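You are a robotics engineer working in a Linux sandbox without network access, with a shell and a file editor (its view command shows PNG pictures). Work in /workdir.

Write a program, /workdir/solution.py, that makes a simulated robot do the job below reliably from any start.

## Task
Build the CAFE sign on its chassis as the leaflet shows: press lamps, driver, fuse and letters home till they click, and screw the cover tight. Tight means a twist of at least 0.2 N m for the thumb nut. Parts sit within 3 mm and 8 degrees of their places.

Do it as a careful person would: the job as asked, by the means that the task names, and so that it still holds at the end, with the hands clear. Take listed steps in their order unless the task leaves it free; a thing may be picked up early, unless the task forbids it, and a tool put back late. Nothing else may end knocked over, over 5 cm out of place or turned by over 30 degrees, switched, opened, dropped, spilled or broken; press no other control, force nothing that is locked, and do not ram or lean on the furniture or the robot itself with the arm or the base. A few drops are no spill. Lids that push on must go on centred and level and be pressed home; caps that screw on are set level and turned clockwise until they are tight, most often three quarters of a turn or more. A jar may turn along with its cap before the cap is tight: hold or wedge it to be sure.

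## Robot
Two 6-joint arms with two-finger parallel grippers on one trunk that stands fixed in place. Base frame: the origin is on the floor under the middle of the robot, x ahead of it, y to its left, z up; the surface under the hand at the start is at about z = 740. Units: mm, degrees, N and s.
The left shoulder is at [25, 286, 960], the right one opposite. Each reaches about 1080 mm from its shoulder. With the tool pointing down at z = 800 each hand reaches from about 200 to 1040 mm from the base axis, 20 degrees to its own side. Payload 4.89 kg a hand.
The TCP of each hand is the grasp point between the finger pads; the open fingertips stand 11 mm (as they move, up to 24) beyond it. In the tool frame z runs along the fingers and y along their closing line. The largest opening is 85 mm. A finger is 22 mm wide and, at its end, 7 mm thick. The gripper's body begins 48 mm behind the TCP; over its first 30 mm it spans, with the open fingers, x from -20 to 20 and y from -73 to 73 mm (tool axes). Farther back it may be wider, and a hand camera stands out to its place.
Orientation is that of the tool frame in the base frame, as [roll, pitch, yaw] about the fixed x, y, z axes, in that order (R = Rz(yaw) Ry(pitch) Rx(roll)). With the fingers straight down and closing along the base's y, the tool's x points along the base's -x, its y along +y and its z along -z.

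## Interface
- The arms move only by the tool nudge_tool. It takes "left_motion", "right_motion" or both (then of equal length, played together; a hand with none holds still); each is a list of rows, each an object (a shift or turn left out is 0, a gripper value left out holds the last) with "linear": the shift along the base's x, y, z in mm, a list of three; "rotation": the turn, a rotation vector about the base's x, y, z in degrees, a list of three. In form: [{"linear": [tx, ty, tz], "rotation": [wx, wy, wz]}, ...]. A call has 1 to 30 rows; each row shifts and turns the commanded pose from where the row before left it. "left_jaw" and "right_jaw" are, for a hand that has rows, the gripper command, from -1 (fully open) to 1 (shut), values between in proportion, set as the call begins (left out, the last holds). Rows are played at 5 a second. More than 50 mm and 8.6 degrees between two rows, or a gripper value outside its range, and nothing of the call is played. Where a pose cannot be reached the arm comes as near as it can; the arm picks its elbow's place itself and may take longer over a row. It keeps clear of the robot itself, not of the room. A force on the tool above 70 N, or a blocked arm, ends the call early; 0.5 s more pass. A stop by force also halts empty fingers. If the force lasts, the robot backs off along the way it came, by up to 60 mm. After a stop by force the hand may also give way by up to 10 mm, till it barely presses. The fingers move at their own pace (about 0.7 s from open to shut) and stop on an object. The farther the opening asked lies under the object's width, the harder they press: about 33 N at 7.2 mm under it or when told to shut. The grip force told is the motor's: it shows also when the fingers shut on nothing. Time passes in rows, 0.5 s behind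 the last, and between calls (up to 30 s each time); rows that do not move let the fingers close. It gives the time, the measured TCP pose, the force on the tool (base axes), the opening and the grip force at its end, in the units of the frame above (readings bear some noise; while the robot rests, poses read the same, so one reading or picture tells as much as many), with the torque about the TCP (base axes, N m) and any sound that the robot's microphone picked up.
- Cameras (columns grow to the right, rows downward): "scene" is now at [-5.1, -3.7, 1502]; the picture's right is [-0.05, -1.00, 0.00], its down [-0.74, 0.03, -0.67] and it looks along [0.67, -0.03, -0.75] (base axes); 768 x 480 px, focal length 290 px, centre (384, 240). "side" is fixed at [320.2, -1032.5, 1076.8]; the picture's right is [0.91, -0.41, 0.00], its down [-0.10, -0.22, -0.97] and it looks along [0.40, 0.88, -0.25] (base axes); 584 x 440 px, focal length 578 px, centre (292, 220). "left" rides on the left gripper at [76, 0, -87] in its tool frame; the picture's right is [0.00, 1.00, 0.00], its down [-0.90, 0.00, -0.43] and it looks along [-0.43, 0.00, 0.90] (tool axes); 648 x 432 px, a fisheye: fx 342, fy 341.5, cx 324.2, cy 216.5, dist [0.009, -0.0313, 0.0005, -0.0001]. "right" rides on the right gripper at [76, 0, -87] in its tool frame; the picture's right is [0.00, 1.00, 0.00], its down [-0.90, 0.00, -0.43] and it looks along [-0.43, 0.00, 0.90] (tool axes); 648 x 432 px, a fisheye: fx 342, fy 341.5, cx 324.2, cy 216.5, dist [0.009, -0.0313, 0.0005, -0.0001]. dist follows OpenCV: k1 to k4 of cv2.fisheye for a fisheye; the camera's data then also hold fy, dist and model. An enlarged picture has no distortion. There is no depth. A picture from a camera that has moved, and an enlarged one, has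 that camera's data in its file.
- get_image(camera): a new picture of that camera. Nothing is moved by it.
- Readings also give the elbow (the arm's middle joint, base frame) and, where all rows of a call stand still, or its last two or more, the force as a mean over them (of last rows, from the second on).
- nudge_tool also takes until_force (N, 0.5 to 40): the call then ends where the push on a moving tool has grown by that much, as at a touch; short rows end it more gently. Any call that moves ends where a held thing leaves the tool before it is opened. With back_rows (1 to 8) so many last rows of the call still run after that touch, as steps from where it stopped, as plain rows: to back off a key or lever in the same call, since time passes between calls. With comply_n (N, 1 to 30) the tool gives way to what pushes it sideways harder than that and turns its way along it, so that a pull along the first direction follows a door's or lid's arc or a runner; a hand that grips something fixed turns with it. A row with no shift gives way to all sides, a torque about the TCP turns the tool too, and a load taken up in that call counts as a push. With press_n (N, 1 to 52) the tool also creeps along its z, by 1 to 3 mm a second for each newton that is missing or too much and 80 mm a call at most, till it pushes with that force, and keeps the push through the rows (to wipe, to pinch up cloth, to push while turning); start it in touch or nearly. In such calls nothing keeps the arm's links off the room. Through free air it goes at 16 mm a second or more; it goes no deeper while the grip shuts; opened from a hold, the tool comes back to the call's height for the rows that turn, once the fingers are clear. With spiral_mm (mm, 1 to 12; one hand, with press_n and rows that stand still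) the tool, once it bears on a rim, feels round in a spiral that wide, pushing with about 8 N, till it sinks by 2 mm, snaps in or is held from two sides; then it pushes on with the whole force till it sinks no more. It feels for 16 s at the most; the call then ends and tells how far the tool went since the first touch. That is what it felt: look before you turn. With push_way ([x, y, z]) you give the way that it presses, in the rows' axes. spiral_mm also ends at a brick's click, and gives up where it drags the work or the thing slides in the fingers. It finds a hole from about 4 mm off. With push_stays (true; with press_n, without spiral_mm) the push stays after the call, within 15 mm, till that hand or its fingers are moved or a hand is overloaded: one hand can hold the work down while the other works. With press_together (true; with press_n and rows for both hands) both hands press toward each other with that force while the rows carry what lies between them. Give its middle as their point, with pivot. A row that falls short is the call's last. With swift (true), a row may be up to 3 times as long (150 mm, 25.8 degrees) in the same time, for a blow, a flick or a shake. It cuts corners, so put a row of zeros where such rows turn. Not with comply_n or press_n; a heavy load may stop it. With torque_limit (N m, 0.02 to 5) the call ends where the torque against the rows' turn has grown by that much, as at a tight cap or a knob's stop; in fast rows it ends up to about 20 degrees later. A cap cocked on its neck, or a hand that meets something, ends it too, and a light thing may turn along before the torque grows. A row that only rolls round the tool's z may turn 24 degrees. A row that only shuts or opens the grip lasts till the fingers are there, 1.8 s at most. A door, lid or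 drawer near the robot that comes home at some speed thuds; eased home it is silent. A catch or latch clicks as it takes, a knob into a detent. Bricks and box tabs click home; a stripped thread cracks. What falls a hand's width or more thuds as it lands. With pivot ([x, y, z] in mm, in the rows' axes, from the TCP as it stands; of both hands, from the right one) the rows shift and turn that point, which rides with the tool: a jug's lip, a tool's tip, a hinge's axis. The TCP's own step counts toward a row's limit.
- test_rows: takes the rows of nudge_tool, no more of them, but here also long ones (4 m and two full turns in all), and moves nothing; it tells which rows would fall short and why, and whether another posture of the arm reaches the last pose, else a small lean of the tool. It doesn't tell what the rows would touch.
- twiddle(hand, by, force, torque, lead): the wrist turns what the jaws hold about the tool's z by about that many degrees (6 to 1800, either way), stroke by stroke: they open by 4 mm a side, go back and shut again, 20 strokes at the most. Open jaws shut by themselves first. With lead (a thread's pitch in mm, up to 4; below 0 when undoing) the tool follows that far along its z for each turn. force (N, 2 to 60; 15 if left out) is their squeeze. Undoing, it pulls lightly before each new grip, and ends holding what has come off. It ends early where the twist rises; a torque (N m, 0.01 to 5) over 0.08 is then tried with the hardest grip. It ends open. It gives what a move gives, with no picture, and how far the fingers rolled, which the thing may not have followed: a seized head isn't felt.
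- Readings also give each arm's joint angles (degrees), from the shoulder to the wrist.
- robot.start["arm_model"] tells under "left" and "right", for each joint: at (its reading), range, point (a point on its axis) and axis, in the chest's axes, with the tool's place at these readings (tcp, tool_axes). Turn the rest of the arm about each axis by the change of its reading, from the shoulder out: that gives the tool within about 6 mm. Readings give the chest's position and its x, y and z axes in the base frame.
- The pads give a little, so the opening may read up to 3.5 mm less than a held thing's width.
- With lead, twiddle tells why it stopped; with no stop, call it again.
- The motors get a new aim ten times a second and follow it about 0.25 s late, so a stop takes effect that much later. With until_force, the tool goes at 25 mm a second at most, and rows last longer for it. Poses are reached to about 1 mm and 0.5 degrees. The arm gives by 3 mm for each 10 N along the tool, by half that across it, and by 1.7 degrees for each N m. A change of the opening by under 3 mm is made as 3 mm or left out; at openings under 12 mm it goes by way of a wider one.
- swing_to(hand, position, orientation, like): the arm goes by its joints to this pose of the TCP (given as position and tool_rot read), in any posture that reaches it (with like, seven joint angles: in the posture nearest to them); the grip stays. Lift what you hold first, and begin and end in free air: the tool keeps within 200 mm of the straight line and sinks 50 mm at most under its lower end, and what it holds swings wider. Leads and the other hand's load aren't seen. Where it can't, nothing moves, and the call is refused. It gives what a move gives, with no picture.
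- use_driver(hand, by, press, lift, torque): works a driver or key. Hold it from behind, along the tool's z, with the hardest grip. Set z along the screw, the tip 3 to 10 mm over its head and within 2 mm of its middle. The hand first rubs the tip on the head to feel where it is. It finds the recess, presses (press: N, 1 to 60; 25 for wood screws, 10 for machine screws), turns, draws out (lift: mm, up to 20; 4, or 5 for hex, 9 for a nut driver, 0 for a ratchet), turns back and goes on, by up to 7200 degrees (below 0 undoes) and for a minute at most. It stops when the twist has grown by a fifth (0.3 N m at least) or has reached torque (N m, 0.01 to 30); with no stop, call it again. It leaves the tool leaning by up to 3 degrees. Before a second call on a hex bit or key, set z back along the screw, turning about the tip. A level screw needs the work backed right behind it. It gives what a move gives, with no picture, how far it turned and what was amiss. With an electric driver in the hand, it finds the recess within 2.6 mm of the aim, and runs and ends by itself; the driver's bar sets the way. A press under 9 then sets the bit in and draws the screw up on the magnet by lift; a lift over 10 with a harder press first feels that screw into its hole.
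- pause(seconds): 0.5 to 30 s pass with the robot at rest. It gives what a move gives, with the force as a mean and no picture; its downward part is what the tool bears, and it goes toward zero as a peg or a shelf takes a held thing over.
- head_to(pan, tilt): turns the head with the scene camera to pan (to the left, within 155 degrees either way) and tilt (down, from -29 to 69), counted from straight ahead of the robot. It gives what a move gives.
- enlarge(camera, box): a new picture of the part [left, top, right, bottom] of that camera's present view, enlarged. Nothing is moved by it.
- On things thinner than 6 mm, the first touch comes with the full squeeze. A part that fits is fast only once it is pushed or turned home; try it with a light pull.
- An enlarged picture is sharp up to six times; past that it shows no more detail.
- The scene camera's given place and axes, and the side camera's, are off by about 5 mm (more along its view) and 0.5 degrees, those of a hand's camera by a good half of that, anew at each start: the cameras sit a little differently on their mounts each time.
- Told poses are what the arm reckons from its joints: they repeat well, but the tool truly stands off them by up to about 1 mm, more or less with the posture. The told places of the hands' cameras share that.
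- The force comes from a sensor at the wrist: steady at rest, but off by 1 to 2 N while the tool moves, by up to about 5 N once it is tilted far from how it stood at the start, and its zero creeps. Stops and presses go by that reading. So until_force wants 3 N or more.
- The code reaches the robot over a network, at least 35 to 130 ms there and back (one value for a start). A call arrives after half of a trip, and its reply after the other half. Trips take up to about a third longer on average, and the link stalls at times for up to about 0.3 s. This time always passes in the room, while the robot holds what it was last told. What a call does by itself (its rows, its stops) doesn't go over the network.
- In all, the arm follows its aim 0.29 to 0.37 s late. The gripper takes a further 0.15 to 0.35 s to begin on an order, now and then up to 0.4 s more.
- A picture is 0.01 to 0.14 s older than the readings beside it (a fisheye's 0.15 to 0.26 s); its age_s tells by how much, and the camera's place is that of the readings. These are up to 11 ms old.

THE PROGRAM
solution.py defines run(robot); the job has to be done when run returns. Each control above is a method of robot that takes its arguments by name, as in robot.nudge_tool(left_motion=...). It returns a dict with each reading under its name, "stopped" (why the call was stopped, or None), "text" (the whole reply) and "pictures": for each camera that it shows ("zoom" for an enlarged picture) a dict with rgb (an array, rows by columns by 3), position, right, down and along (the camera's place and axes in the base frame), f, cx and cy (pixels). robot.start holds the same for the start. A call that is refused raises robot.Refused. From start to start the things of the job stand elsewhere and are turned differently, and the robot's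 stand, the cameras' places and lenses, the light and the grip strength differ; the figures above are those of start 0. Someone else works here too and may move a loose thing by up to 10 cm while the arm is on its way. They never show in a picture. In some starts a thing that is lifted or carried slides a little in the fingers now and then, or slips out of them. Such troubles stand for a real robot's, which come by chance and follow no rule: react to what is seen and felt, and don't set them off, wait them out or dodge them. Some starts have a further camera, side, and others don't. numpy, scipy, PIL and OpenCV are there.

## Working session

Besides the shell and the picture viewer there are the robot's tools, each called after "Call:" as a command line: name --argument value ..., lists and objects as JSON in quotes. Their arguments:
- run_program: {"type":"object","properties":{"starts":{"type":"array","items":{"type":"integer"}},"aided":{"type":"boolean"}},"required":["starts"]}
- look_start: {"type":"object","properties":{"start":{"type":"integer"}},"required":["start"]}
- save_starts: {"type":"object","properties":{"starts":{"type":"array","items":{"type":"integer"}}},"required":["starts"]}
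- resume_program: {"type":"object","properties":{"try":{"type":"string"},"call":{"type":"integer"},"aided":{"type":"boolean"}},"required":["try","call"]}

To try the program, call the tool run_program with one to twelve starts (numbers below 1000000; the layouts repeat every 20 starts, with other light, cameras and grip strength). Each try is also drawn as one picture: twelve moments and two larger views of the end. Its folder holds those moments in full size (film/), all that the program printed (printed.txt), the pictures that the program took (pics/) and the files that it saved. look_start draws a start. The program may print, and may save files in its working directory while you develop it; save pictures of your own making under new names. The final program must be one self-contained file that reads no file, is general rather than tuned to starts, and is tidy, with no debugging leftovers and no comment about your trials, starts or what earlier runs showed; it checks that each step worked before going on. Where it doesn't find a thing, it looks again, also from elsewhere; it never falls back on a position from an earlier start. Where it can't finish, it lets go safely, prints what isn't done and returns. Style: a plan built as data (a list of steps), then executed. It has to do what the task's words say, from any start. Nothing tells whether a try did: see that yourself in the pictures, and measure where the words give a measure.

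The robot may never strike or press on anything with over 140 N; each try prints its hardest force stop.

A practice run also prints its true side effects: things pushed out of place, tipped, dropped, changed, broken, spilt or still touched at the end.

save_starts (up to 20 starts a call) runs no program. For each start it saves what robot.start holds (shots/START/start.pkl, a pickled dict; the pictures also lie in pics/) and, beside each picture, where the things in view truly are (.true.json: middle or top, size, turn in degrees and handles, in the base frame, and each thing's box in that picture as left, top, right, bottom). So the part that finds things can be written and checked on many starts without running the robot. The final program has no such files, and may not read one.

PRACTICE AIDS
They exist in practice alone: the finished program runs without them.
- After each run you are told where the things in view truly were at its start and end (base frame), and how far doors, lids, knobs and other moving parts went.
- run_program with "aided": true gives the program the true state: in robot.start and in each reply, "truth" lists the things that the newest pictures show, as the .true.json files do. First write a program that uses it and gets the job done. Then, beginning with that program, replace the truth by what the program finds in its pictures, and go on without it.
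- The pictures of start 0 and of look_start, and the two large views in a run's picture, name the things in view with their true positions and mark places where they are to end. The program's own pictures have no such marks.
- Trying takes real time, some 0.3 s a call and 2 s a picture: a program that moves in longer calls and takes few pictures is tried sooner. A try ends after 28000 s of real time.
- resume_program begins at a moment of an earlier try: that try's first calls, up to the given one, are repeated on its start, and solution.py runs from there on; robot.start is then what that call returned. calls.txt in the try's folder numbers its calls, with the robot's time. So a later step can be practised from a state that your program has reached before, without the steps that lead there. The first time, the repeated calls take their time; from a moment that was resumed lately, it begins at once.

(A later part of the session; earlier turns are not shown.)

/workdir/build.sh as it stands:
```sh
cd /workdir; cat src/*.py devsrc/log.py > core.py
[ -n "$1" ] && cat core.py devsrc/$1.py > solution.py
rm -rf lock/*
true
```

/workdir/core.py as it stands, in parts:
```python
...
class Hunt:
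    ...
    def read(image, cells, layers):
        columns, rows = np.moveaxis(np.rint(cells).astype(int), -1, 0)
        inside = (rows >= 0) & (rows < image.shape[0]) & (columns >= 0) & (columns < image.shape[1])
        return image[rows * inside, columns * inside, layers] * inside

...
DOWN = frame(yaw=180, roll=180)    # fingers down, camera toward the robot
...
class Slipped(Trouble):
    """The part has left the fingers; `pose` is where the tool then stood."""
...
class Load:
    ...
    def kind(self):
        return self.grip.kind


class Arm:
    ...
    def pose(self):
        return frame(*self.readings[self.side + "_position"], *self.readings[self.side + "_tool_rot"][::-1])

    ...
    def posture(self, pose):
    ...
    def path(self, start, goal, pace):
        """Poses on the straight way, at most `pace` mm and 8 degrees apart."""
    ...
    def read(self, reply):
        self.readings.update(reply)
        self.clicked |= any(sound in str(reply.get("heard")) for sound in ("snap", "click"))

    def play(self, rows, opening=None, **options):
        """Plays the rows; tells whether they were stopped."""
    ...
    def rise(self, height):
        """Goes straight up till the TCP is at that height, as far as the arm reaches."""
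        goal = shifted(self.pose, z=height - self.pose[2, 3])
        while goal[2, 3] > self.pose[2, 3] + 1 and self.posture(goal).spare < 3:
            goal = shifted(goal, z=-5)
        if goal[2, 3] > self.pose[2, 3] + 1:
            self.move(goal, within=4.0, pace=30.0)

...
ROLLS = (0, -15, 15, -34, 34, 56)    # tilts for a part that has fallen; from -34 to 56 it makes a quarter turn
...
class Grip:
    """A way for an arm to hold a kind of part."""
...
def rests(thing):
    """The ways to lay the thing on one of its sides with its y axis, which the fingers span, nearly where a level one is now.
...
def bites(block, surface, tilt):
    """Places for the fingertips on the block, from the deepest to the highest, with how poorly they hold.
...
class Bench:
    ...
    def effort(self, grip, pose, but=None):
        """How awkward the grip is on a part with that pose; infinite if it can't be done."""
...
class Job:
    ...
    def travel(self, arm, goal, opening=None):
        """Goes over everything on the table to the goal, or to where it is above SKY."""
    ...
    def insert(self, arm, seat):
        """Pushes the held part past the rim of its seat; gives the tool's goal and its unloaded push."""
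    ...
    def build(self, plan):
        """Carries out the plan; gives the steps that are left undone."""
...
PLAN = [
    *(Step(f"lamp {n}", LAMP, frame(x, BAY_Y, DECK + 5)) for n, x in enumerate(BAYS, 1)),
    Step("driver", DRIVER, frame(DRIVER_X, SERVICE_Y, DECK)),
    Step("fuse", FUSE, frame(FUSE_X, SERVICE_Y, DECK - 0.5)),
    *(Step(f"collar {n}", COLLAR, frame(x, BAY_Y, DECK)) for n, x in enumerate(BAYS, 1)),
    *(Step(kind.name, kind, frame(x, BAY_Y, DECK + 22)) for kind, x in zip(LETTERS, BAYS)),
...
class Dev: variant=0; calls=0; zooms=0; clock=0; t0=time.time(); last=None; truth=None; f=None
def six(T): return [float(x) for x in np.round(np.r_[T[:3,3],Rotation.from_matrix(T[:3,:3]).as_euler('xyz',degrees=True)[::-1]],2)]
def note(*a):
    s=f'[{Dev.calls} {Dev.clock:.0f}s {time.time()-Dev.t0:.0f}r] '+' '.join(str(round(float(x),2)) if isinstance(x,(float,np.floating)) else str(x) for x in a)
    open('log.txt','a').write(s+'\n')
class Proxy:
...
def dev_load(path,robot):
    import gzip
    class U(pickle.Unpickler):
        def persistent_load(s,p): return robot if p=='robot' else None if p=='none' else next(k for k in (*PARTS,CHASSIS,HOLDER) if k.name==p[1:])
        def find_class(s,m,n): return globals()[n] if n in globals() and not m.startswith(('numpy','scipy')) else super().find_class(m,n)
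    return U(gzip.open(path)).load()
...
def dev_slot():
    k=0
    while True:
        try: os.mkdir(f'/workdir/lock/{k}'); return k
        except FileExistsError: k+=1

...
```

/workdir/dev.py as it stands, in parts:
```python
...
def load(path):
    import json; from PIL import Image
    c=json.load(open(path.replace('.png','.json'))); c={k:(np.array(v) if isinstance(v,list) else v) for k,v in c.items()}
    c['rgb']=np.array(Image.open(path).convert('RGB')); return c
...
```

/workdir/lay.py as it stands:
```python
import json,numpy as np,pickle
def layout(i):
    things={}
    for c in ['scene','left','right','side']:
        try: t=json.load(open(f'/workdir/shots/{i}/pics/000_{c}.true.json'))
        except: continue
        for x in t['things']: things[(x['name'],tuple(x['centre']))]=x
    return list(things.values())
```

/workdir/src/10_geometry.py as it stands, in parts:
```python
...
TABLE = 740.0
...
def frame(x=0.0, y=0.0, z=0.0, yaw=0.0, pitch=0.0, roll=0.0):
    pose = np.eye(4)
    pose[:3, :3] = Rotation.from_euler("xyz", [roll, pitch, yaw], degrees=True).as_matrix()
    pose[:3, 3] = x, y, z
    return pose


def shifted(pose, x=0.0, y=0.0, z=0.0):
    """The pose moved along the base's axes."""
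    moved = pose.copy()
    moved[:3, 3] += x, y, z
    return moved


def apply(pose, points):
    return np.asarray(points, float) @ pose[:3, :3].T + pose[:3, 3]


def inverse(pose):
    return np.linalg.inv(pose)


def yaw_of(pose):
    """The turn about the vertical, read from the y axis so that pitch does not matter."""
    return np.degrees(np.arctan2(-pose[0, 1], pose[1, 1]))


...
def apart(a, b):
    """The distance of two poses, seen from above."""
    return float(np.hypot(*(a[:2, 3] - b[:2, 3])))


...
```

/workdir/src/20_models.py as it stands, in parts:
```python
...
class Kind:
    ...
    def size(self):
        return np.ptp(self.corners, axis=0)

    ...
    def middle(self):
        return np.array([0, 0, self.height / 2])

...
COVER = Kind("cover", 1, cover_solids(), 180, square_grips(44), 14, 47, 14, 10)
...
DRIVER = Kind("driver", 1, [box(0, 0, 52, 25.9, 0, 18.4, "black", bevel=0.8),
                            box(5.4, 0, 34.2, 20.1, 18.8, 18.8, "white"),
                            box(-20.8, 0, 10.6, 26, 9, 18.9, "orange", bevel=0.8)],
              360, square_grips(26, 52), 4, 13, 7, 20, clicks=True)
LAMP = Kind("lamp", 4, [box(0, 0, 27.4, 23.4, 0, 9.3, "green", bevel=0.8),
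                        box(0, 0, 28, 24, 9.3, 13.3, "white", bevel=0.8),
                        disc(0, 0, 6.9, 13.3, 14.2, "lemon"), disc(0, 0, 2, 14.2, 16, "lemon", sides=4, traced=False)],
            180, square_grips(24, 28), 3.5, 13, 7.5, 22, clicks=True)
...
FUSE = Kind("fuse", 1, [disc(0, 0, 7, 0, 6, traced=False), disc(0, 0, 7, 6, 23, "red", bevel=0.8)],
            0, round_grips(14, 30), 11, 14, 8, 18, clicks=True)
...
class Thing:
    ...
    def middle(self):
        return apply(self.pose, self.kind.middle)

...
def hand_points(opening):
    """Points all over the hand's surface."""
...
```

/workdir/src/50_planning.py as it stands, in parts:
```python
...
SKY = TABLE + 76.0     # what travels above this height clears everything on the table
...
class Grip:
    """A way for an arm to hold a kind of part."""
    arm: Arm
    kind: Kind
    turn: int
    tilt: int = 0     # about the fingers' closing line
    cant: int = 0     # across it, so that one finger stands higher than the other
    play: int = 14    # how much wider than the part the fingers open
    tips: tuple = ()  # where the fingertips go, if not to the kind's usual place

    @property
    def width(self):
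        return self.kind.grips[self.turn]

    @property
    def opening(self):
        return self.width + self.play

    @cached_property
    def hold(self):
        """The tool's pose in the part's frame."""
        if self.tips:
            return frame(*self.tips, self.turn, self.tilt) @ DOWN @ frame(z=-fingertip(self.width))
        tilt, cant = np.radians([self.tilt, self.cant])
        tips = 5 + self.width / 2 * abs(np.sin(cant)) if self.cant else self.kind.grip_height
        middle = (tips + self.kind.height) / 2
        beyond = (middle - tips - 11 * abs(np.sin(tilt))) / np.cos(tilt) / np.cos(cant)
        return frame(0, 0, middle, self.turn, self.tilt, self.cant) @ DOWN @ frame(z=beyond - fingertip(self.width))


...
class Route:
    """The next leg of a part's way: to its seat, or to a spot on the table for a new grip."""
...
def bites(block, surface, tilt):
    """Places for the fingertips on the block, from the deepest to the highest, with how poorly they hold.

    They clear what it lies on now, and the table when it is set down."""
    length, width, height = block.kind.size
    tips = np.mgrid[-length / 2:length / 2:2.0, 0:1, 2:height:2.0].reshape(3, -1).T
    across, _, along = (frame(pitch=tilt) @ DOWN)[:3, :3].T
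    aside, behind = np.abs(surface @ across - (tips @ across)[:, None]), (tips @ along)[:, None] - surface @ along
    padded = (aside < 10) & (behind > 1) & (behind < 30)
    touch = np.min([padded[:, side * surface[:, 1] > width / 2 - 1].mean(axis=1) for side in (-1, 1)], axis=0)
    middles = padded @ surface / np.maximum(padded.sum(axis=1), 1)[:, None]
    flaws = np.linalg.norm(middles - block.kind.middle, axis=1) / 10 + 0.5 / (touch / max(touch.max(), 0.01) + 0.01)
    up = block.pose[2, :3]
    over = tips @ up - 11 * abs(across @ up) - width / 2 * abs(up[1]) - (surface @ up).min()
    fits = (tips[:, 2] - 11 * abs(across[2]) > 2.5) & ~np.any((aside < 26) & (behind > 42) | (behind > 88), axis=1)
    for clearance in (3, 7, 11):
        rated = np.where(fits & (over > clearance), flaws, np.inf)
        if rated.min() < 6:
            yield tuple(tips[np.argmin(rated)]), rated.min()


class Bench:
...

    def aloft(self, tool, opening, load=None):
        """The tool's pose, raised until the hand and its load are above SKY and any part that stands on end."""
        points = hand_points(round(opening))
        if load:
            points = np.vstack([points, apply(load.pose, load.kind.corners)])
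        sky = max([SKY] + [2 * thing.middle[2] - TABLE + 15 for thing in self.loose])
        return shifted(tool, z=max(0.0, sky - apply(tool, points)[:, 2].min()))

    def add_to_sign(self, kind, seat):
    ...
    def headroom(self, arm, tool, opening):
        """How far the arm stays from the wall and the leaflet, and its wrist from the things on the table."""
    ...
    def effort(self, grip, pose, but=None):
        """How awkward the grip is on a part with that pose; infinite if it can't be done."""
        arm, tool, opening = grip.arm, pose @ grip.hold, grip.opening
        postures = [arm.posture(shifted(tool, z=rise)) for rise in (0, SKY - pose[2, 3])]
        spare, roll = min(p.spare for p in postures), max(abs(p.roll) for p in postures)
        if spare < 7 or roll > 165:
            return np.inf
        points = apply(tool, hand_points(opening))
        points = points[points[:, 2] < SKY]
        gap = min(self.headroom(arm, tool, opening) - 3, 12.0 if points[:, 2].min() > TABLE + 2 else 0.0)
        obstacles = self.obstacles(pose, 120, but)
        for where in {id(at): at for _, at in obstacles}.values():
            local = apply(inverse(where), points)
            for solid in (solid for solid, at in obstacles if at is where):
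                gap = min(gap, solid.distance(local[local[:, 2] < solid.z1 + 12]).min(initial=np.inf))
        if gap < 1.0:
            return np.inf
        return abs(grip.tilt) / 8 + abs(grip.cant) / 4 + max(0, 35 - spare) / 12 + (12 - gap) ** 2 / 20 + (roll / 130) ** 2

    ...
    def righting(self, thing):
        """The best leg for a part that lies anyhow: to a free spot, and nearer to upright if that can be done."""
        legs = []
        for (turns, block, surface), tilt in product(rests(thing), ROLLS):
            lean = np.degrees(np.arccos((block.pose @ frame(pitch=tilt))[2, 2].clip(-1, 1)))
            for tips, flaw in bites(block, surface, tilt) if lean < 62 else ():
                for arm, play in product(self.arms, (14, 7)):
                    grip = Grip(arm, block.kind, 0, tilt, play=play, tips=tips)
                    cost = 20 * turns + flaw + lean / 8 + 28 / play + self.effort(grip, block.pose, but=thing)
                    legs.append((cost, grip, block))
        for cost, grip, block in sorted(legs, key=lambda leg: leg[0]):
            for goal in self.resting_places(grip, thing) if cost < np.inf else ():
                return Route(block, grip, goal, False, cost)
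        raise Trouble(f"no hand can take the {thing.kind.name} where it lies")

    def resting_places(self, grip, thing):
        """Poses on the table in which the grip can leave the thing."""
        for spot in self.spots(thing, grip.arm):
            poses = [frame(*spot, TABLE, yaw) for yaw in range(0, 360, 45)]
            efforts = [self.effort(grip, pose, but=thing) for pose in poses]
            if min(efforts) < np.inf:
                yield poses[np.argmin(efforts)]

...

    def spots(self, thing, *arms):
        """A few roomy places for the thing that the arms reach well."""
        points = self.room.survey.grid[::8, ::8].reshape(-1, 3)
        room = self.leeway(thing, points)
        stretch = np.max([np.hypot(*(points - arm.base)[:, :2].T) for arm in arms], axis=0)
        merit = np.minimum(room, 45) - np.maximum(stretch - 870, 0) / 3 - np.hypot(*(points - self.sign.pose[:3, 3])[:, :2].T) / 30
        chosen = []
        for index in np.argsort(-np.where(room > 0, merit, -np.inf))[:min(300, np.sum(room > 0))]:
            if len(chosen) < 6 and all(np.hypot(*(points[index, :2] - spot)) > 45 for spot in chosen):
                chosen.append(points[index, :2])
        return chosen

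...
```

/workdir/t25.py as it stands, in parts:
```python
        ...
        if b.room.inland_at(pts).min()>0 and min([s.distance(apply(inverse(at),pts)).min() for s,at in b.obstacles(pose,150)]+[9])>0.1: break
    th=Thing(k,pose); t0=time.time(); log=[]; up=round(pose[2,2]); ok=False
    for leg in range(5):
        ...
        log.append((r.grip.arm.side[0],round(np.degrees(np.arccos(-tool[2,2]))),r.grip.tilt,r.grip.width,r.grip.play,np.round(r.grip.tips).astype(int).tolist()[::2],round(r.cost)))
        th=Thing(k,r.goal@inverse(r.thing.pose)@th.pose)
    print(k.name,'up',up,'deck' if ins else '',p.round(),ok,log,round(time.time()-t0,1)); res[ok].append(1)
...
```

```bash
cd /workdir && python3 - <<'E'
import re
p='src/50_planning.py'; s=open(p).read()
s=s.replace('''    def aloft(self, tool, opening, load=None):
        """The tool's pose, raised until the hand and its load are above SKY and any part that stands on end."""
        points = hand_points(round(opening))
        if load:
            points = np.vstack([points, apply(load.pose, load.kind.corners)])
        sky = max([SKY] + [2 * thing.middle[2] - TABLE + 15 for thing in self.loose])
        return shifted(tool, z=max(0.0, sky - apply(tool, points)[:, 2].min()))
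''','''    @property
    def sky(self):
        """SKY, or more if a part stands on end."""
        return max([SKY] + [2 * thing.middle[2] - TABLE + 15 for thing in self.loose])

    def aloft(self, tool, opening, load=None):
        """The tool's pose, raised until the hand and its load are in the sky."""
        points = hand_points(round(opening))
        if load:
            points = np.vstack([points, apply(load.pose, load.kind.corners)])
        return shifted(tool, z=max(0.0, self.sky - apply(tool, points)[:, 2].min()))
''')
s=s.replace('''        points = points[points[:, 2] < SKY]
        gap = min(self.headroom(arm, tool, opening) - 3, 12.0 if points[:, 2].min() > TABLE + 2 else 0.0)
''','''        gap = min(self.headroom(arm, tool, opening) - 3, 12.0 if points[:, 2].min() > TABLE + 2 else 0.0)
        points = points[points[:, 2] < self.sky]
''')
open(p,'w').write(s)
E
sh build.sh; timeout 550 python3 t25.py 0 40 2>&1 | cut -c1-260
```

```text
/workdir/t25.py:26: RuntimeWarning: invalid value encountered in arccos
  log.append((r.grip.arm.side[0],round(np.degrees(np.arccos(-tool[2,2]))),r.grip.tilt,r.grip.width,r.grip.play,np.round(r.grip.tips).astype(int).tolist()[::2],round(r.cost)))
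collar up -1 deck [730.  63.] True [('l', 0, 0, 54, 14, [1, 12], 7)] 1.5
cover up 0  [658. 246.] True [('r', 34, 56, 28, 14, [2, 58], 36), ('l', 56, -34, 44, 14, [11, 10], 15)] 4.7
lamp up 0 deck [731. 224.] True [('r', 34, 56, 24, 14, [0, 12], 17)] 0.7
collar up 0 deck [927. 263.] True [('l', 34, 56, 54, 14, [-11, 12], 15)] 0.9
collar up 0  [840. 335.] True [('l', 0, 0, 28, 14, [-17, 24], 25), ('l', 34, 56, 54, 14, [-9, 12], 15)] 2.7
collar up 0  [703. 380.] True [('l', 34, 56, 54, 14, [-11, 12], 15)] 1.0
lamp up 0 deck [723. 222.] False [('l', 0, 0, 28, 14, [0, 12], 24), ('l', 0, 0, 28, 14, [0, 4], 23), ('l', 0, 0, 28, 14, [0, 4], 23), ('l', 0, 0, 28, 14, [0, 4], 23), ('l', 0, 0, 28, 14, [0, 4], 23)] 5.6
cover up -1  [577. 106.] True [('r', 34, 56, 44, 14, [-4, 56], 35), ('r', 56, 34, 44, 14, [-9, 10], 15)] 4.0
collar up 0  [747. 265.] True [('r', 34, 56, 54, 14, [-11, 12], 14)] 1.8
letter C up 0  [ 789. -136.] True [('r', 0, 0, 20, 14, [-1, 14], 23), ('r', 34, 56, 54, 14, [-13, 12], 16)] 4.3
lamp up 0  [670. -32.] True [('r', 34, 56, 28, 14, [6, 12], 22)] 1.2
lamp up 0  [798. 428.] True [('l', 0, 0, 24, 14, [0, 4], 23), ('r', 34, 56, 24, 14, [0, 12], 22)] 1.6
lamp up 0  [746. 264.] True [('l', 34, 56, 28, 14, [-2, 12], 17)] 1.0
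cover up 0  [582. 445.] False [('r', 34, 56, 28, 14, [2, 58], 35), ('r', 0, 0, 44, 14, [4, 94], 27), ('r', 0, 0, 44, 14, [4, 94], 27), ('r', 0, 0, 44, 14, [4, 94], 27), ('r', 0, 0, 44, 14, [4, 94], 27)] 9.4
collar up -1 deck [714.  72.] True [('r', 0, 0, 54, 14, [-1, 8], 3)] 1.5
letter A up -1  [ 814. -137.] False [('r', 56, -34, 54, 14, [-4, 16], 36), ('r', 0, 0, 54, 14, [0, 14], 23), ('r', 0, 0, 54, 14, [0, 14], 23), ('r', 0, 0, 54, 14, [0, 14], 23), ('r', 0, 0, 54, 14, [0, 14], 23)] 10.8
letter A up 0  [ 775. -167.] True [('l', 34, 56, 54, 14, [-11, 12], 15)] 2.2
lamp up 0  [703. 388.] True [('l', 34, 56, 28, 14, [-2, 12], 17)] 0.5
lamp up -1 deck [780.  -7.] True [('l', 34, 56, 24, 14, [6, 12], 37), ('l', 34, 56, 24, 14, [4, 12], 18)] 2.0
fuse up -1  [ 771. -127.] True [('r', 34, 56, 14, 14, [-2, 12], 38), ('l', 34, 56, 14, 14, [3, 12], 18)] 3.5
nut up -1  [ 880. -154.] False [('r', 0, 0, 25, 14, [-1, 4], 43), ('r', 0, 0, 25, 14, [-1, 4], 43), ('r', 0, 0, 25, 14, [-1, 4], 43), ('r', 0, 0, 25, 14, [-1, 4], 43), ('r', 0, 0, 25, 14, [-1, 4], 43)] 12.7
lamp up -1 deck [877. 123.] True [('l', 34, 56, 28, 14, [2, 12], 41), ('r', 34, 56, 28, 14, [-2, 12], 16)] 1.3
Traceback (most recent call last):
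  File "/workdir/t25.py", line 26, in <module>
    log.append((r.grip.arm.side[0],round(np.degrees(np.arccos(-tool[2,2]))),r.grip.tilt,r.grip.width,r.grip.play,np.round(r.grip.tips).astype(int).tolist()[::2],round(r.cost)))
                                   ~~~~~^^^^^^^^^^^^^^^^^^^^^^^^^^^^^^^^^^^
ValueError: cannot convert float NaN to integer
```

```bash
cd /workdir && cat > t26.py <<'E'
from dv import *
j=dev_load(sorted(glob.glob('runs/014_start204/state_*.gz'))[0],None); b=j.bench
b.loose=[]; b.sign.pose=frame(2000,0,740)
# feasibility of tilts by yaw and place
for tilt in (-34,56,34,-15):
  print('tilt',tilt)
  for p in [(600,0),(600,300),(750,0),(750,300),(850,150),(600,-400),(800,-400)]:
    s=''
    for arm in b.arms:
        g=Grip(arm,LAMP,0,tilt,tips=(0,0,12))
        s+=' '+arm.side[0]+' '+' '.join('%3.0f'%min(99,b.effort(g,frame(*p,TABLE,y))) for y in range(0,360,30))
    print(p,s.replace(' 99','  .'))
E
python3 t26.py
```

```text
tilt -34
(600, 0)  l   4   4   5   5   6   .   6   5   5   5   4   4 r   4   4   4   5   5   5   6   .   6   5   5   4
(600, 300)  l   4   4   5   5   5   6   .   6   5   5   5   4 r   4   4   4   4   5   .   .   .   .   .   .   5
(750, 0)  l   4   4   5   7   .   .   .   7   5   5   4   4 r   4   4   4   5   5   7   .   .   .   7   5   4
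(750, 300)  l   4   4   5   5   5   6   .   6   5   5   5   4 r   6   4   4   5   .   .   .   .   .   .   .   .
(850, 150)  l   4   4   5   6   .   .   .   .   .   5   4   4 r   4   4   4   5   .   .   .   .   .   .   .   .
(600, -400)  l   6   .   .   .   .   .   .   .   .   4   4   4 r   4   4   5   5   6   .   .   6   5   5   4   4
(800, -400)  l   .   .   .   .   .   .   .   .   .   .   .   . r   4   4   5   5   5   .   .   6   5   5   4   4
tilt 56
(600, 0)  l   9   7   7   8   .   .   .   .   7   7   .   . r   9   .   .   7   7   .   .   .   .   8   7   7
(600, 300)  l   7   7   7   7   8   .   .   .   8   7   7   7 r   .   .   .   .   .   8   .   .   .   .   7   .
(750, 0)  l   .   .   7   8   .   .   .   .   7   .   .   . r   .   .   .   .   7   .   .   .   .   8   7   .
(750, 300)  l   .   .   7   7   8   .   .   .  11   7   7   . r   .   .   .   .   .   .   .   .   .   .   .   .
(850, 150)  l   .   .   .   8   .   .   .   .   8   .   .   . r   .   .   .   .   .   .   .   .   .   .   .   .
(600, -400)  l   .   .   9   .   .   .   .   .   .   .   .   . r   7   7   7   7   .   .   .   .   7   7   7   7
(800, -400)  l   .   .   .   .   .   .   .   .   .   .   .   . r   .   .   8   7   .   .   .   .   8   7   8   .
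tilt 34
(600, 0)  l   4   4   5   5   5   .   6   5   5   4   4   4 r   4   4   4   4   5   5   6   .   5   5   5   4
(600, 300)  l   4   4   4   5   5   5   .   6   5   5   4   4 r   .   .   .   .   .   5   5   .   6   5   5   .
(750, 0)  l   .   6   5   5   5   .   6   5   5   6   .   . r   .   .   .   6   5   5   6   .   5   5   5   6
(750, 300)  l   4   4   4   5   5   6   .   6   5   5   4   4 r   .   .   .   .   .   .   7   .   6   6   .   .
(850, 150)  l   .   .   .   5   5   6   .   5   5   6   .   . r   .   .   .   .   .   .   6   .   6   6   .   .
(600, -400)  l   .   .   .   5   .   6   7   .   .   .   .   . r   4   4   4   5   5   6   .   5   5   4   4   4
(800, -400)  l   .   .   .   .   .   .   .   .   .   .   .   . r   6   5   4   5   5   6   .   5   5   5   4   5
tilt -15
(600, 0)  l   2   2   2   3   3   .   3   3   2   2   2   2 r   2   2   2   2   2   3   3   .   3   3   2   2
(600, 300)  l   2   2   2   2   3   3   .   3   3   2   2   2 r   2   2   2   2   2   .   .   .   .   .   .   3
(750, 0)  l   2   2   2   3   3   .   3   3   3   2   2   2 r   2   2   2   2   3   3   3   .   3   3   2   2
(750, 300)  l   2   2   2   2   3   3   .   3   3   2   2   2 r   .   .   .   .   .   .   .   .   .   .   .   .
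(850, 150)  l   2   2   2   3   5   .   .   .   3   2   2   2 r   .   4   .   .   .   .   .   .   .   .   .   .
(600, -400)  l   .   .   .   .   .   .   .   .   .   .   .   . r   2   2   2   3   3   3   .   3   3   2   2   2
(800, -400)  l   .   .   .   .   .   .   .   .   .   .   .   . r   2   2   2   3   3   3   .   3   3   2   2   2
```

```bash
cd /workdir && python3 - <<'E'
p='src/50_planning.py'; s=open(p).read()
s=s.replace('''            for goal in self.resting_places(grip, thing) if cost < np.inf else ():
                return Route(block, grip, goal, False, cost)
''','''            top = (inverse(block.pose) @ thing.pose)[:3, 2]
            for goal in self.resting_places(grip, thing, top) if cost < np.inf else ():
                return Route(block, grip, goal, False, cost)
''')
s=s.replace('''    def resting_places(self, grip, thing):
        """Poses on the table in which the grip can leave the thing."""
        for spot in self.spots(thing, grip.arm):
            poses = [frame(*spot, TABLE, yaw) for yaw in range(0, 360, 45)]
            efforts = [self.effort(grip, pose, but=thing) for pose in poses]
''','''    def resting_places(self, grip, thing, top=(0, 0, 1)):
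        """Poses on the table in which the grip can leave the thing; if it is to lie, with its `top` toward the robot."""
        for spot in self.spots(thing, grip.arm):
            poses = [frame(*spot, TABLE, yaw) for yaw in range(0, 360, 45)]
            efforts = [self.effort(grip, pose, but=thing) + 5 * pose[0, :3] @ top for pose in poses]
''')
open(p,'w').write(s)
p='t25.py'; s=open(p).read()
s=s.replace("np.arccos(-tool[2,2])","np.arccos(min(1,-tool[2,2]))")
open(p,'w').write(s)
E
sh build.sh; (timeout 550 python3 t25.py 0 50 > /tmp/a.txt 2>&1 &  timeout 550 python3 t25.py 1 50 > /tmp/b.txt 2>&1; wait); cat /tmp/a.txt /tmp/b.txt | grep -v True | cut -c1-230; grep -h True /tmp/a.txt /tmp/b.txt | awk '{print $1, $NF, gsub(/\(/,"(")}' | sort | tr '\n' ';'
```

```text
collar up 0  [840. 335.] False [('l', 0, 0, 28, 14, [-17, 24], 25), ('l', 0, 0, 54, 14, [0, 14], 23), ('l', 0, 0, 54, 14, [0, 14], 23), ('l', 0, 0, 54, 14, [0, 14], 23), ('l', 0, 0, 54, 14, [0, 14], 23)] 10.4
nut up -1  [ 880. -154.] False [('r', 0, 0, 25, 14, [-1, 4], 43), ('r', 0, 0, 25, 14, [-1, 4], 43), ('r', 0, 0, 25, 14, [-1, 4], 43), ('r', 0, 0, 25, 14, [-1, 4], 43), ('r', 0, 0, 25, 14, [-1, 4], 43)] 15.6
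nut up -1  [ 648. -225.] False [('r', 0, 0, 25, 14, [-1, 4], 43), ('r', 0, 0, 25, 14, [-1, 4], 43), ('r', 0, 0, 25, 14, [-1, 4], 43), ('r', 0, 0, 25, 14, [-1, 4], 43), ('r', 0, 0, 25, 14, [-1, 4], 43)] 13.6
collar 0.0 0;collar 0.0 0;collar 0.0 0;collar 1.3 1;collar 1.5 1;collar 1.6 1;collar 1.6 1;collar 2.3 1;collar 2.6 1;collar 2.6 1;collar 2.8 1;collar 2.9 1;collar 3.0 1;collar 3.1 1;collar 3.2 1;collar 3.3 1;cover 1.7 1;cover 5.5 2;cover 6.2 2;cover 6.3 2;cover 6.6 2;cover 6.8 2;cover 7.1 2;driver 1.5 1;driver 1.5 1;fuse 0.0 0;fuse 0.7 1;fuse 1.1 2;fuse 3.1 1;fuse 4.4 2;lamp 0.0 0;lamp 0.0 0;lamp 0.4 1;lamp 0.5 1;lamp 0.7 1;lamp 0.8 1;lamp 0.8 1;lamp 0.9 1;lamp 1.1 1;lamp 1.1 1;lamp 1.2 1;lamp 1.2 1;lamp 1.3 1;lamp 1.3 1;lamp 1.3 1;lamp 1.4 1;lamp 1.4 2;lamp 1.5 1;lamp 1.8 2;lamp 2.0 2;lamp 2.1 2;lamp 2.1 2;lamp 2.2 1;lamp 2.2 1;lamp 2.2 2;lamp 2.2 2;lamp 2.2 2;lamp 2.4 2;lamp 2.5 2;lamp 2.5 2;lamp 2.5 2;lamp 2.6 2;lamp 2.7 2;lamp 2.7 2;lamp 3.0 2;lamp 3.7 2;lamp 3.7 2;lamp 3.8 2;lamp 3.8 2;letter 0.0 0;letter 1.4 1;letter 1.7 1;letter 2.5 1;letter 3.1 1;letter 3.7 1;letter 4.0 1;letter 6.7 2;letter 6.7 2;letter 6.9 2;letter 7.5 2;letter 7.8 2;letter 8.4 2;letter 8.7 2;nut 0.0 0;nut 0.5 1;nut 3.8 2;nut 4.5 2;nut 5.0 2;nut 5.2 2;nut 5.8 2;nut 6.0 2;nut 6.1 2;{True: 3} 0;{True: 48} 0;
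```

```bash
cd /workdir && python3 - <<'E'
s=open('t25.py').read()
s=s.replace("th=Thing(k,pose); t0","""if len(sys.argv)>3 and np.abs(p-[float(sys.argv[3]),float(sys.argv[4])]).max()>1.5: continue
    th=Thing(k,pose); t0""")
s=s.replace("        th=Thing(k,r.goal@","""        if len(sys.argv)>3:
            print('goal',six(r.goal),b.room.wall,path,[(t.kind.name,t.pose[:2,3].round()) for t in b.loose if apart(t.pose,r.goal)<200],six(b.sign.pose))
            b.loose.append(th)
            for (turns, block, surface), tilt in product(rests(th), ROLLS):
                lean = np.degrees(np.arccos((block.pose @ frame(pitch=tilt))[2, 2].clip(-1, 1)))
                if lean<62 and abs(block.pose[2,2])<.5 and leg==1: print(turns,tilt,round(lean),block.kind.size.round(),[(np.round(tips),round(f,1),[round(b.effort(Grip(a,block.kind,0,tilt,tips=tips),block.pose,but=th),1) for a in b.arms]) for tips,f in bites(block,surface,tilt)])
            b.loose.remove(th)
            if leg==1: sys.exit()
        th=Thing(k,r.goal@""")
open('t25.py','w').write(s)
E
python3 t25.py 0 50 840 335 | cut -c1-330; python3 t25.py 0 50 880 -154 | cut -c1-300 | head -20
```

```text
goal [866. 224. 740. -90.   0.   0.] 716.0 runs/014_start207/state_244.gz [('collar', array([905., 339.]))] [776.26  84.59 740.   -53.67   0.     0.  ]
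goal [866. 224. 740.   0.   0.   0.] 716.0 runs/014_start207/state_244.gz [('collar', array([905., 339.]))] [776.26  84.59 740.   -53.67   0.     0.  ]
0.0 -34 56 [54. 54. 28.] [(array([ 7.,  0., 10.]), np.float64(1.2), [inf, inf]), (array([ 7.,  0., 10.]), np.float64(1.2), [inf, inf]), (array([ 5.,  0., 10.]), np.float64(1.3), [inf, inf])]
0.0 34 56 [54. 54. 28.] [(array([-7.,  0., 10.]), np.float64(1.2), [inf, inf]), (array([-7.,  0., 10.]), np.float64(1.2), [inf, inf]), (array([-5.,  0., 10.]), np.float64(1.3), [inf, inf])]
0.0 56 34 [54. 54. 28.] [(array([-11.,   0.,  12.]), np.float64(1.2), [inf, inf]), (array([-11.,   0.,  12.]), np.float64(1.2), [inf, inf]), (array([-9.,  0., 12.]), np.float64(1.3), [inf, inf])]
0.0 34 56 [54. 54. 28.] [(array([-7.,  0., 10.]), np.float64(1.3), [inf, inf]), (array([-7.,  0., 10.]), np.float64(1.3), [inf, inf]), (array([-5.,  0., 10.]), np.float64(1.3), [inf, inf])]
0.0 56 34 [54. 54. 28.] [(array([-11.,   0.,  12.]), np.float64(1.2), [inf, inf]), (array([-11.,   0.,  12.]), np.float64(1.2), [inf, inf]), (array([-9.,  0., 12.]), np.float64(1.3), [inf, inf])]
0.0 -34 56 [54. 54. 28.] [(array([ 7.,  0., 10.]), np.float64(1.3), [inf, inf]), (array([ 7.,  0., 10.]), np.float64(1.3), [inf, inf]), (array([ 5.,  0., 10.]), np.float64(1.3), [inf, inf])]
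1.0 -34 56 [54. 28. 54.] [(array([-17.,   0.,  12.]), np.float64(3.1), [np.float64(6.1), inf]), (array([-17.,   0.,  12.]), np.float64(3.1), [np.float64(6.1), inf]), (array([-17.,   0.,  12.]), np.float64(3.1), [np.float64(6.1), inf])]
1.0 -34 56 [54. 28. 54.] [(array([-17.,   0.,  16.]), np.float64(3.1), [np.float64(4.6), inf]), (array([-17.,   0.,  16.]), np.float64(3.1), [np.float64(4.6), inf]), (array([-17.,   0.,  16.]), np.float64(3.1), [np.float64(4.6), inf])]
1.0 34 56 [54. 28. 54.] [(array([17.,  0., 12.]), np.float64(3.1), [inf, inf]), (array([17.,  0., 12.]), np.float64(3.1), [inf, inf]), (array([17.,  0., 12.]), np.float64(3.1), [inf, inf])]
1.0 56 34 [54. 28. 54.] [(array([-15.,   0.,  44.]), np.float64(3.2), [np.float64(9.4), inf]), (array([-11.,   0.,  44.]), np.float64(3.2), [np.float64(8.7), inf]), (array([ 9.,  0., 18.]), np.float64(3.3), [np.float64(7.7), inf])]
1.0 34 56 [54. 28. 54.] [(array([17.,  0., 18.]), np.float64(3.1), [inf, inf]), (array([17.,  0., 18.]), np.float64(3.1), [inf, inf]), (array([17.,  0., 18.]), np.float64(3.1), [inf, inf])]
1.0 56 34 [54. 28. 54.] [(array([-13.,   0.,  44.]), np.float64(3.2), [np.float64(7.6), inf]), (array([-13.,   0.,  44.]), np.float64(3.2), [np.float64(7.6), inf]), (array([15.,  0., 20.]), np.float64(3.3), [np.float64(7.6), inf])]
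goal [690. -16. 740.   0.   0.   0.] 716.0 runs/014_start207/state_430.gz [] [776.07  82.68 740.   -53.82   0.     0.  ]
goal [690. -16. 740.   0.   0.   0.] 716.0 runs/014_start207/state_430.gz [] [776.07  82.68 740.   -53.82   0.     0.  ]
1.0 34 56 [14. 25. 25.] []
1.0 56 34 [14. 25. 25.] []
1.0 -34 56 [14. 25. 25.] []
1.0 -34 56 [14. 25. 25.] []
1.0 34 56 [14. 25. 25.] [(array([ 7.,  0., 10.]), np.float64(5.7), [inf, inf])]
1.0 56 34 [14. 25. 25.] []
1.0 -34 56 [14. 25. 25.] []
1.0 34 56 [14. 25. 25.] []
1.0 56 34 [14. 25. 25.] []
1.0 -34 56 [14. 25. 25.] []
1.0 34 56 [14. 25. 25.] []
1.0 56 34 [14. 25. 25.] []
1.0 34 56 [14. 25. 25.] [(array([ 7.,  0., 10.]), np.float64(5.0), [inf, inf])]
1.0 56 34 [14. 25. 25.] []
1.0 -34 56 [14. 25. 25.] [(array([-7.,  0., 10.]), np.float64(5.0), [inf, inf])]
1.0 -34 56 [14. 25. 25.] []
1.0 34 56 [14. 25. 25.] [(array([ 7.,  0., 10.]), np.float64(5.7), [inf, inf])]
1.0 56 34 [14. 25. 25.] []
```

```bash
cd /workdir && python3 - <<'E'
p='src/50_planning.py'; s=open(p).read()
s=s.replace('''        """Poses on the table in which the grip can leave the thing; if it is to lie, with its `top` toward the robot."""
        for spot in self.spots(thing, grip.arm):
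            poses = [frame(*spot, TABLE, yaw) for yaw in range(0, 360, 45)]
            efforts = [self.effort(grip, pose, but=thing) + 5 * pose[0, :3] @ top for pose in poses]
''','''        """Poses on the table in which the grip can leave the thing; unless its `top` is up, with room to roll it on."""
        onward = Grip(grip.arm, thing.kind, 0, -34, tips=(0, 0, 14))
        facing = frame(yaw=np.degrees(np.arctan2(-top[1], -top[0])))
        for spot in self.spots(thing, grip.arm, count=20):
            poses = [frame(*spot, TABLE, yaw) for yaw in range(0, 360, 45)]
            efforts = [self.effort(grip, pose, but=thing) + (top[2] < 0.5 and self.effort(onward, pose @ facing, but=thing))
                       for pose in poses]
''')
s=s.replace("def spots(self, thing, *arms):","def spots(self, thing, *arms, count=6):")
s=s.replace("[:min(300, np.sum(room > 0))]:","[:min(50 * count, np.sum(room > 0))]:").replace("if len(chosen) < 6 and","if len(chosen) < count and")
s=s.replace("np.mgrid[-length / 2:length / 2:2.0, 0:1, 2:height:2.0]","np.mgrid[-length / 2:length / 2:21j, 0:1, 2:height:21j]")
s=s.replace("for clearance in (3, 7, 11):","for clearance in (2.5, 7, 11):").replace("if rated.min() < 6:","if rated.min() < 8:")
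s=s.replace("            top = (inverse(block.pose) @ thing.pose)[:3, 2]\n","            top = (inverse(block.pose) @ thing.pose)[:3, 2]\n            top[2] = abs(top[2]) if thing.kind.two_sided else top[2]\n")
open(p,'w').write(s)
E
sh build.sh; (timeout 570 python3 t25.py 0 50 > /tmp/a.txt 2>&1 &  timeout 570 python3 t25.py 2 80 > /tmp/b.txt 2>&1; wait); cat /tmp/a.txt /tmp/b.txt | grep  "False\|nut\|rror" | cut -c1-230; grep -h True /tmp/a.txt /tmp/b.txt | awk '{print $1, $NF, gsub(/\(/,"(")}' | awk '$2>8 || $3>2' | sort | tr '\n' ';'
```

```text
nut up -1  [ 880. -154.] True [('r', 56, -34, 25, 14, [-5, 9], 37), ('l', 34, 56, 25, 14, [-4, 12], 16)] 12.5
nut up 1  [ 835. -178.] True [] 0.0
nut up -1  [ 648. -225.] True [('r', 56, -34, 25, 14, [-5, 9], 36), ('r', 34, 56, 25, 14, [-4, 12], 17)] 15.3
nut up 0  [660. -69.] True [('l', 34, 56, 25, 14, [-4, 12], 61), ('l', 56, -34, 25, 14, [-5, 9], 37), ('l', 34, 56, 25, 14, [-4, 12], 17)] 19.7
nut up 1  [ 809. -146.] True [('r', 0, 0, 25, 14, [0, 3], 6)] 9.3
nut up 0  [ 538. -345.] True [('r', 34, 56, 25, 14, [-4, 12], 15)] 2.0
nut up 0  [648. -61.] True [('l', 0, 0, 14, 14, [0, 3], 23), ('l', 34, 56, 25, 14, [-4, 12], 15)] 10.2
nut up -1  [ 858. -319.] True [('r', 56, -34, 25, 14, [-5, 9], 36), ('r', 34, 56, 25, 14, [-4, 12], 16)] 12.2
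nut up 1  [ 843. -283.] True [] 0.0
nut up 0  [638. -80.] True [('r', 34, 56, 25, 14, [-4, 12], 15)] 3.0
nut up -1  [ 871. -112.] True [('r', 56, -34, 25, 14, [-5, 9], 36), ('l', 34, 56, 25, 14, [-4, 12], 16)] 7.4
nut up 1  [ 794. -149.] True [('l', 15, -15, 25, 14, [5, 10], 13)] 4.9
fuse 11.0 2;lamp 8.7 3;letter 8.6 2;letter 8.7 2;letter 8.7 2;letter 9.0 2;nut 10.2 2;nut 12.2 2;nut 12.5 2;nut 15.3 2;nut 19.7 3;nut 9.3 1;
```

```bash
cd /workdir && cat > devsrc/inject.py <<'E'
DEEP=False
def run(robot):
    k=dev_slot(); rng=np.random.default_rng(k+SEED)
    job=Job(Proxy(robot)); b=job.bench; done=set(); insert=job.insert
    def tossing(arm,seat):
        kind=arm.load.kind; key=(kind.name,b.missing[kind]); n=len(done)
        if key not in done:
            done.add(key)
            if (n+k)%2==0 or kind in (DRIVER,FUSE,COVER):
                arm.rise(b.aloft(arm.pose,arm.opening,arm.load)[2,3])
                goal=b.aloft(b.sign.pose@seat@inverse(arm.load.pose),arm.opening,arm.load)
                way=arm.path(arm.pose,goal,45); i=int(rng.uniform(.15,.85)*len(way)); tilt=rng.uniform(25,55)
                place=way[i][:3,3].copy(); place[0]=max(place[0],600); place[1]=min(place[1],450)
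                mid=b.aloft(frame(*place,yaw_of(way[i]@inverse(DOWN)),tilt)@DOWN,arm.opening,arm.load)
                if arm.posture(mid).spare<10 or b.headroom(arm,mid,85)<10: mid=b.aloft(frame(*place,arm.posture(way[i]).heading,-30)@DOWN,arm.opening,arm.load)
                if arm.posture(mid).spare<10 or b.headroom(arm,mid,85)<10: mid=way[i]
                job.travel(arm,mid); arm.load=None; d=(goal-way[0])[:3,3]; d[2]=0; d*=25/np.linalg.norm(d)
                note('DROP',kind.name,six(arm.pose))
                arm.play([{'linear':d.tolist()}]*3,opening=85)
                raise Slipped(arm.pose)
        return insert(arm,seat)
    job.insert=tossing
    global dev_save
    sv=dev_save
    def dev_save(j,name):
        del job.insert; sv(j,name); job.insert=tossing
    try:
        left=job.build(PLAN); print('left',[s.name for s in left])
    except Exception: note(traceback.format_exc()); print(traceback.format_exc()[-500:])
    print(Dev.clock,round(time.time()-Dev.t0))
SEED=100
E
sh build.sh inject
```

```text
(no output)
```

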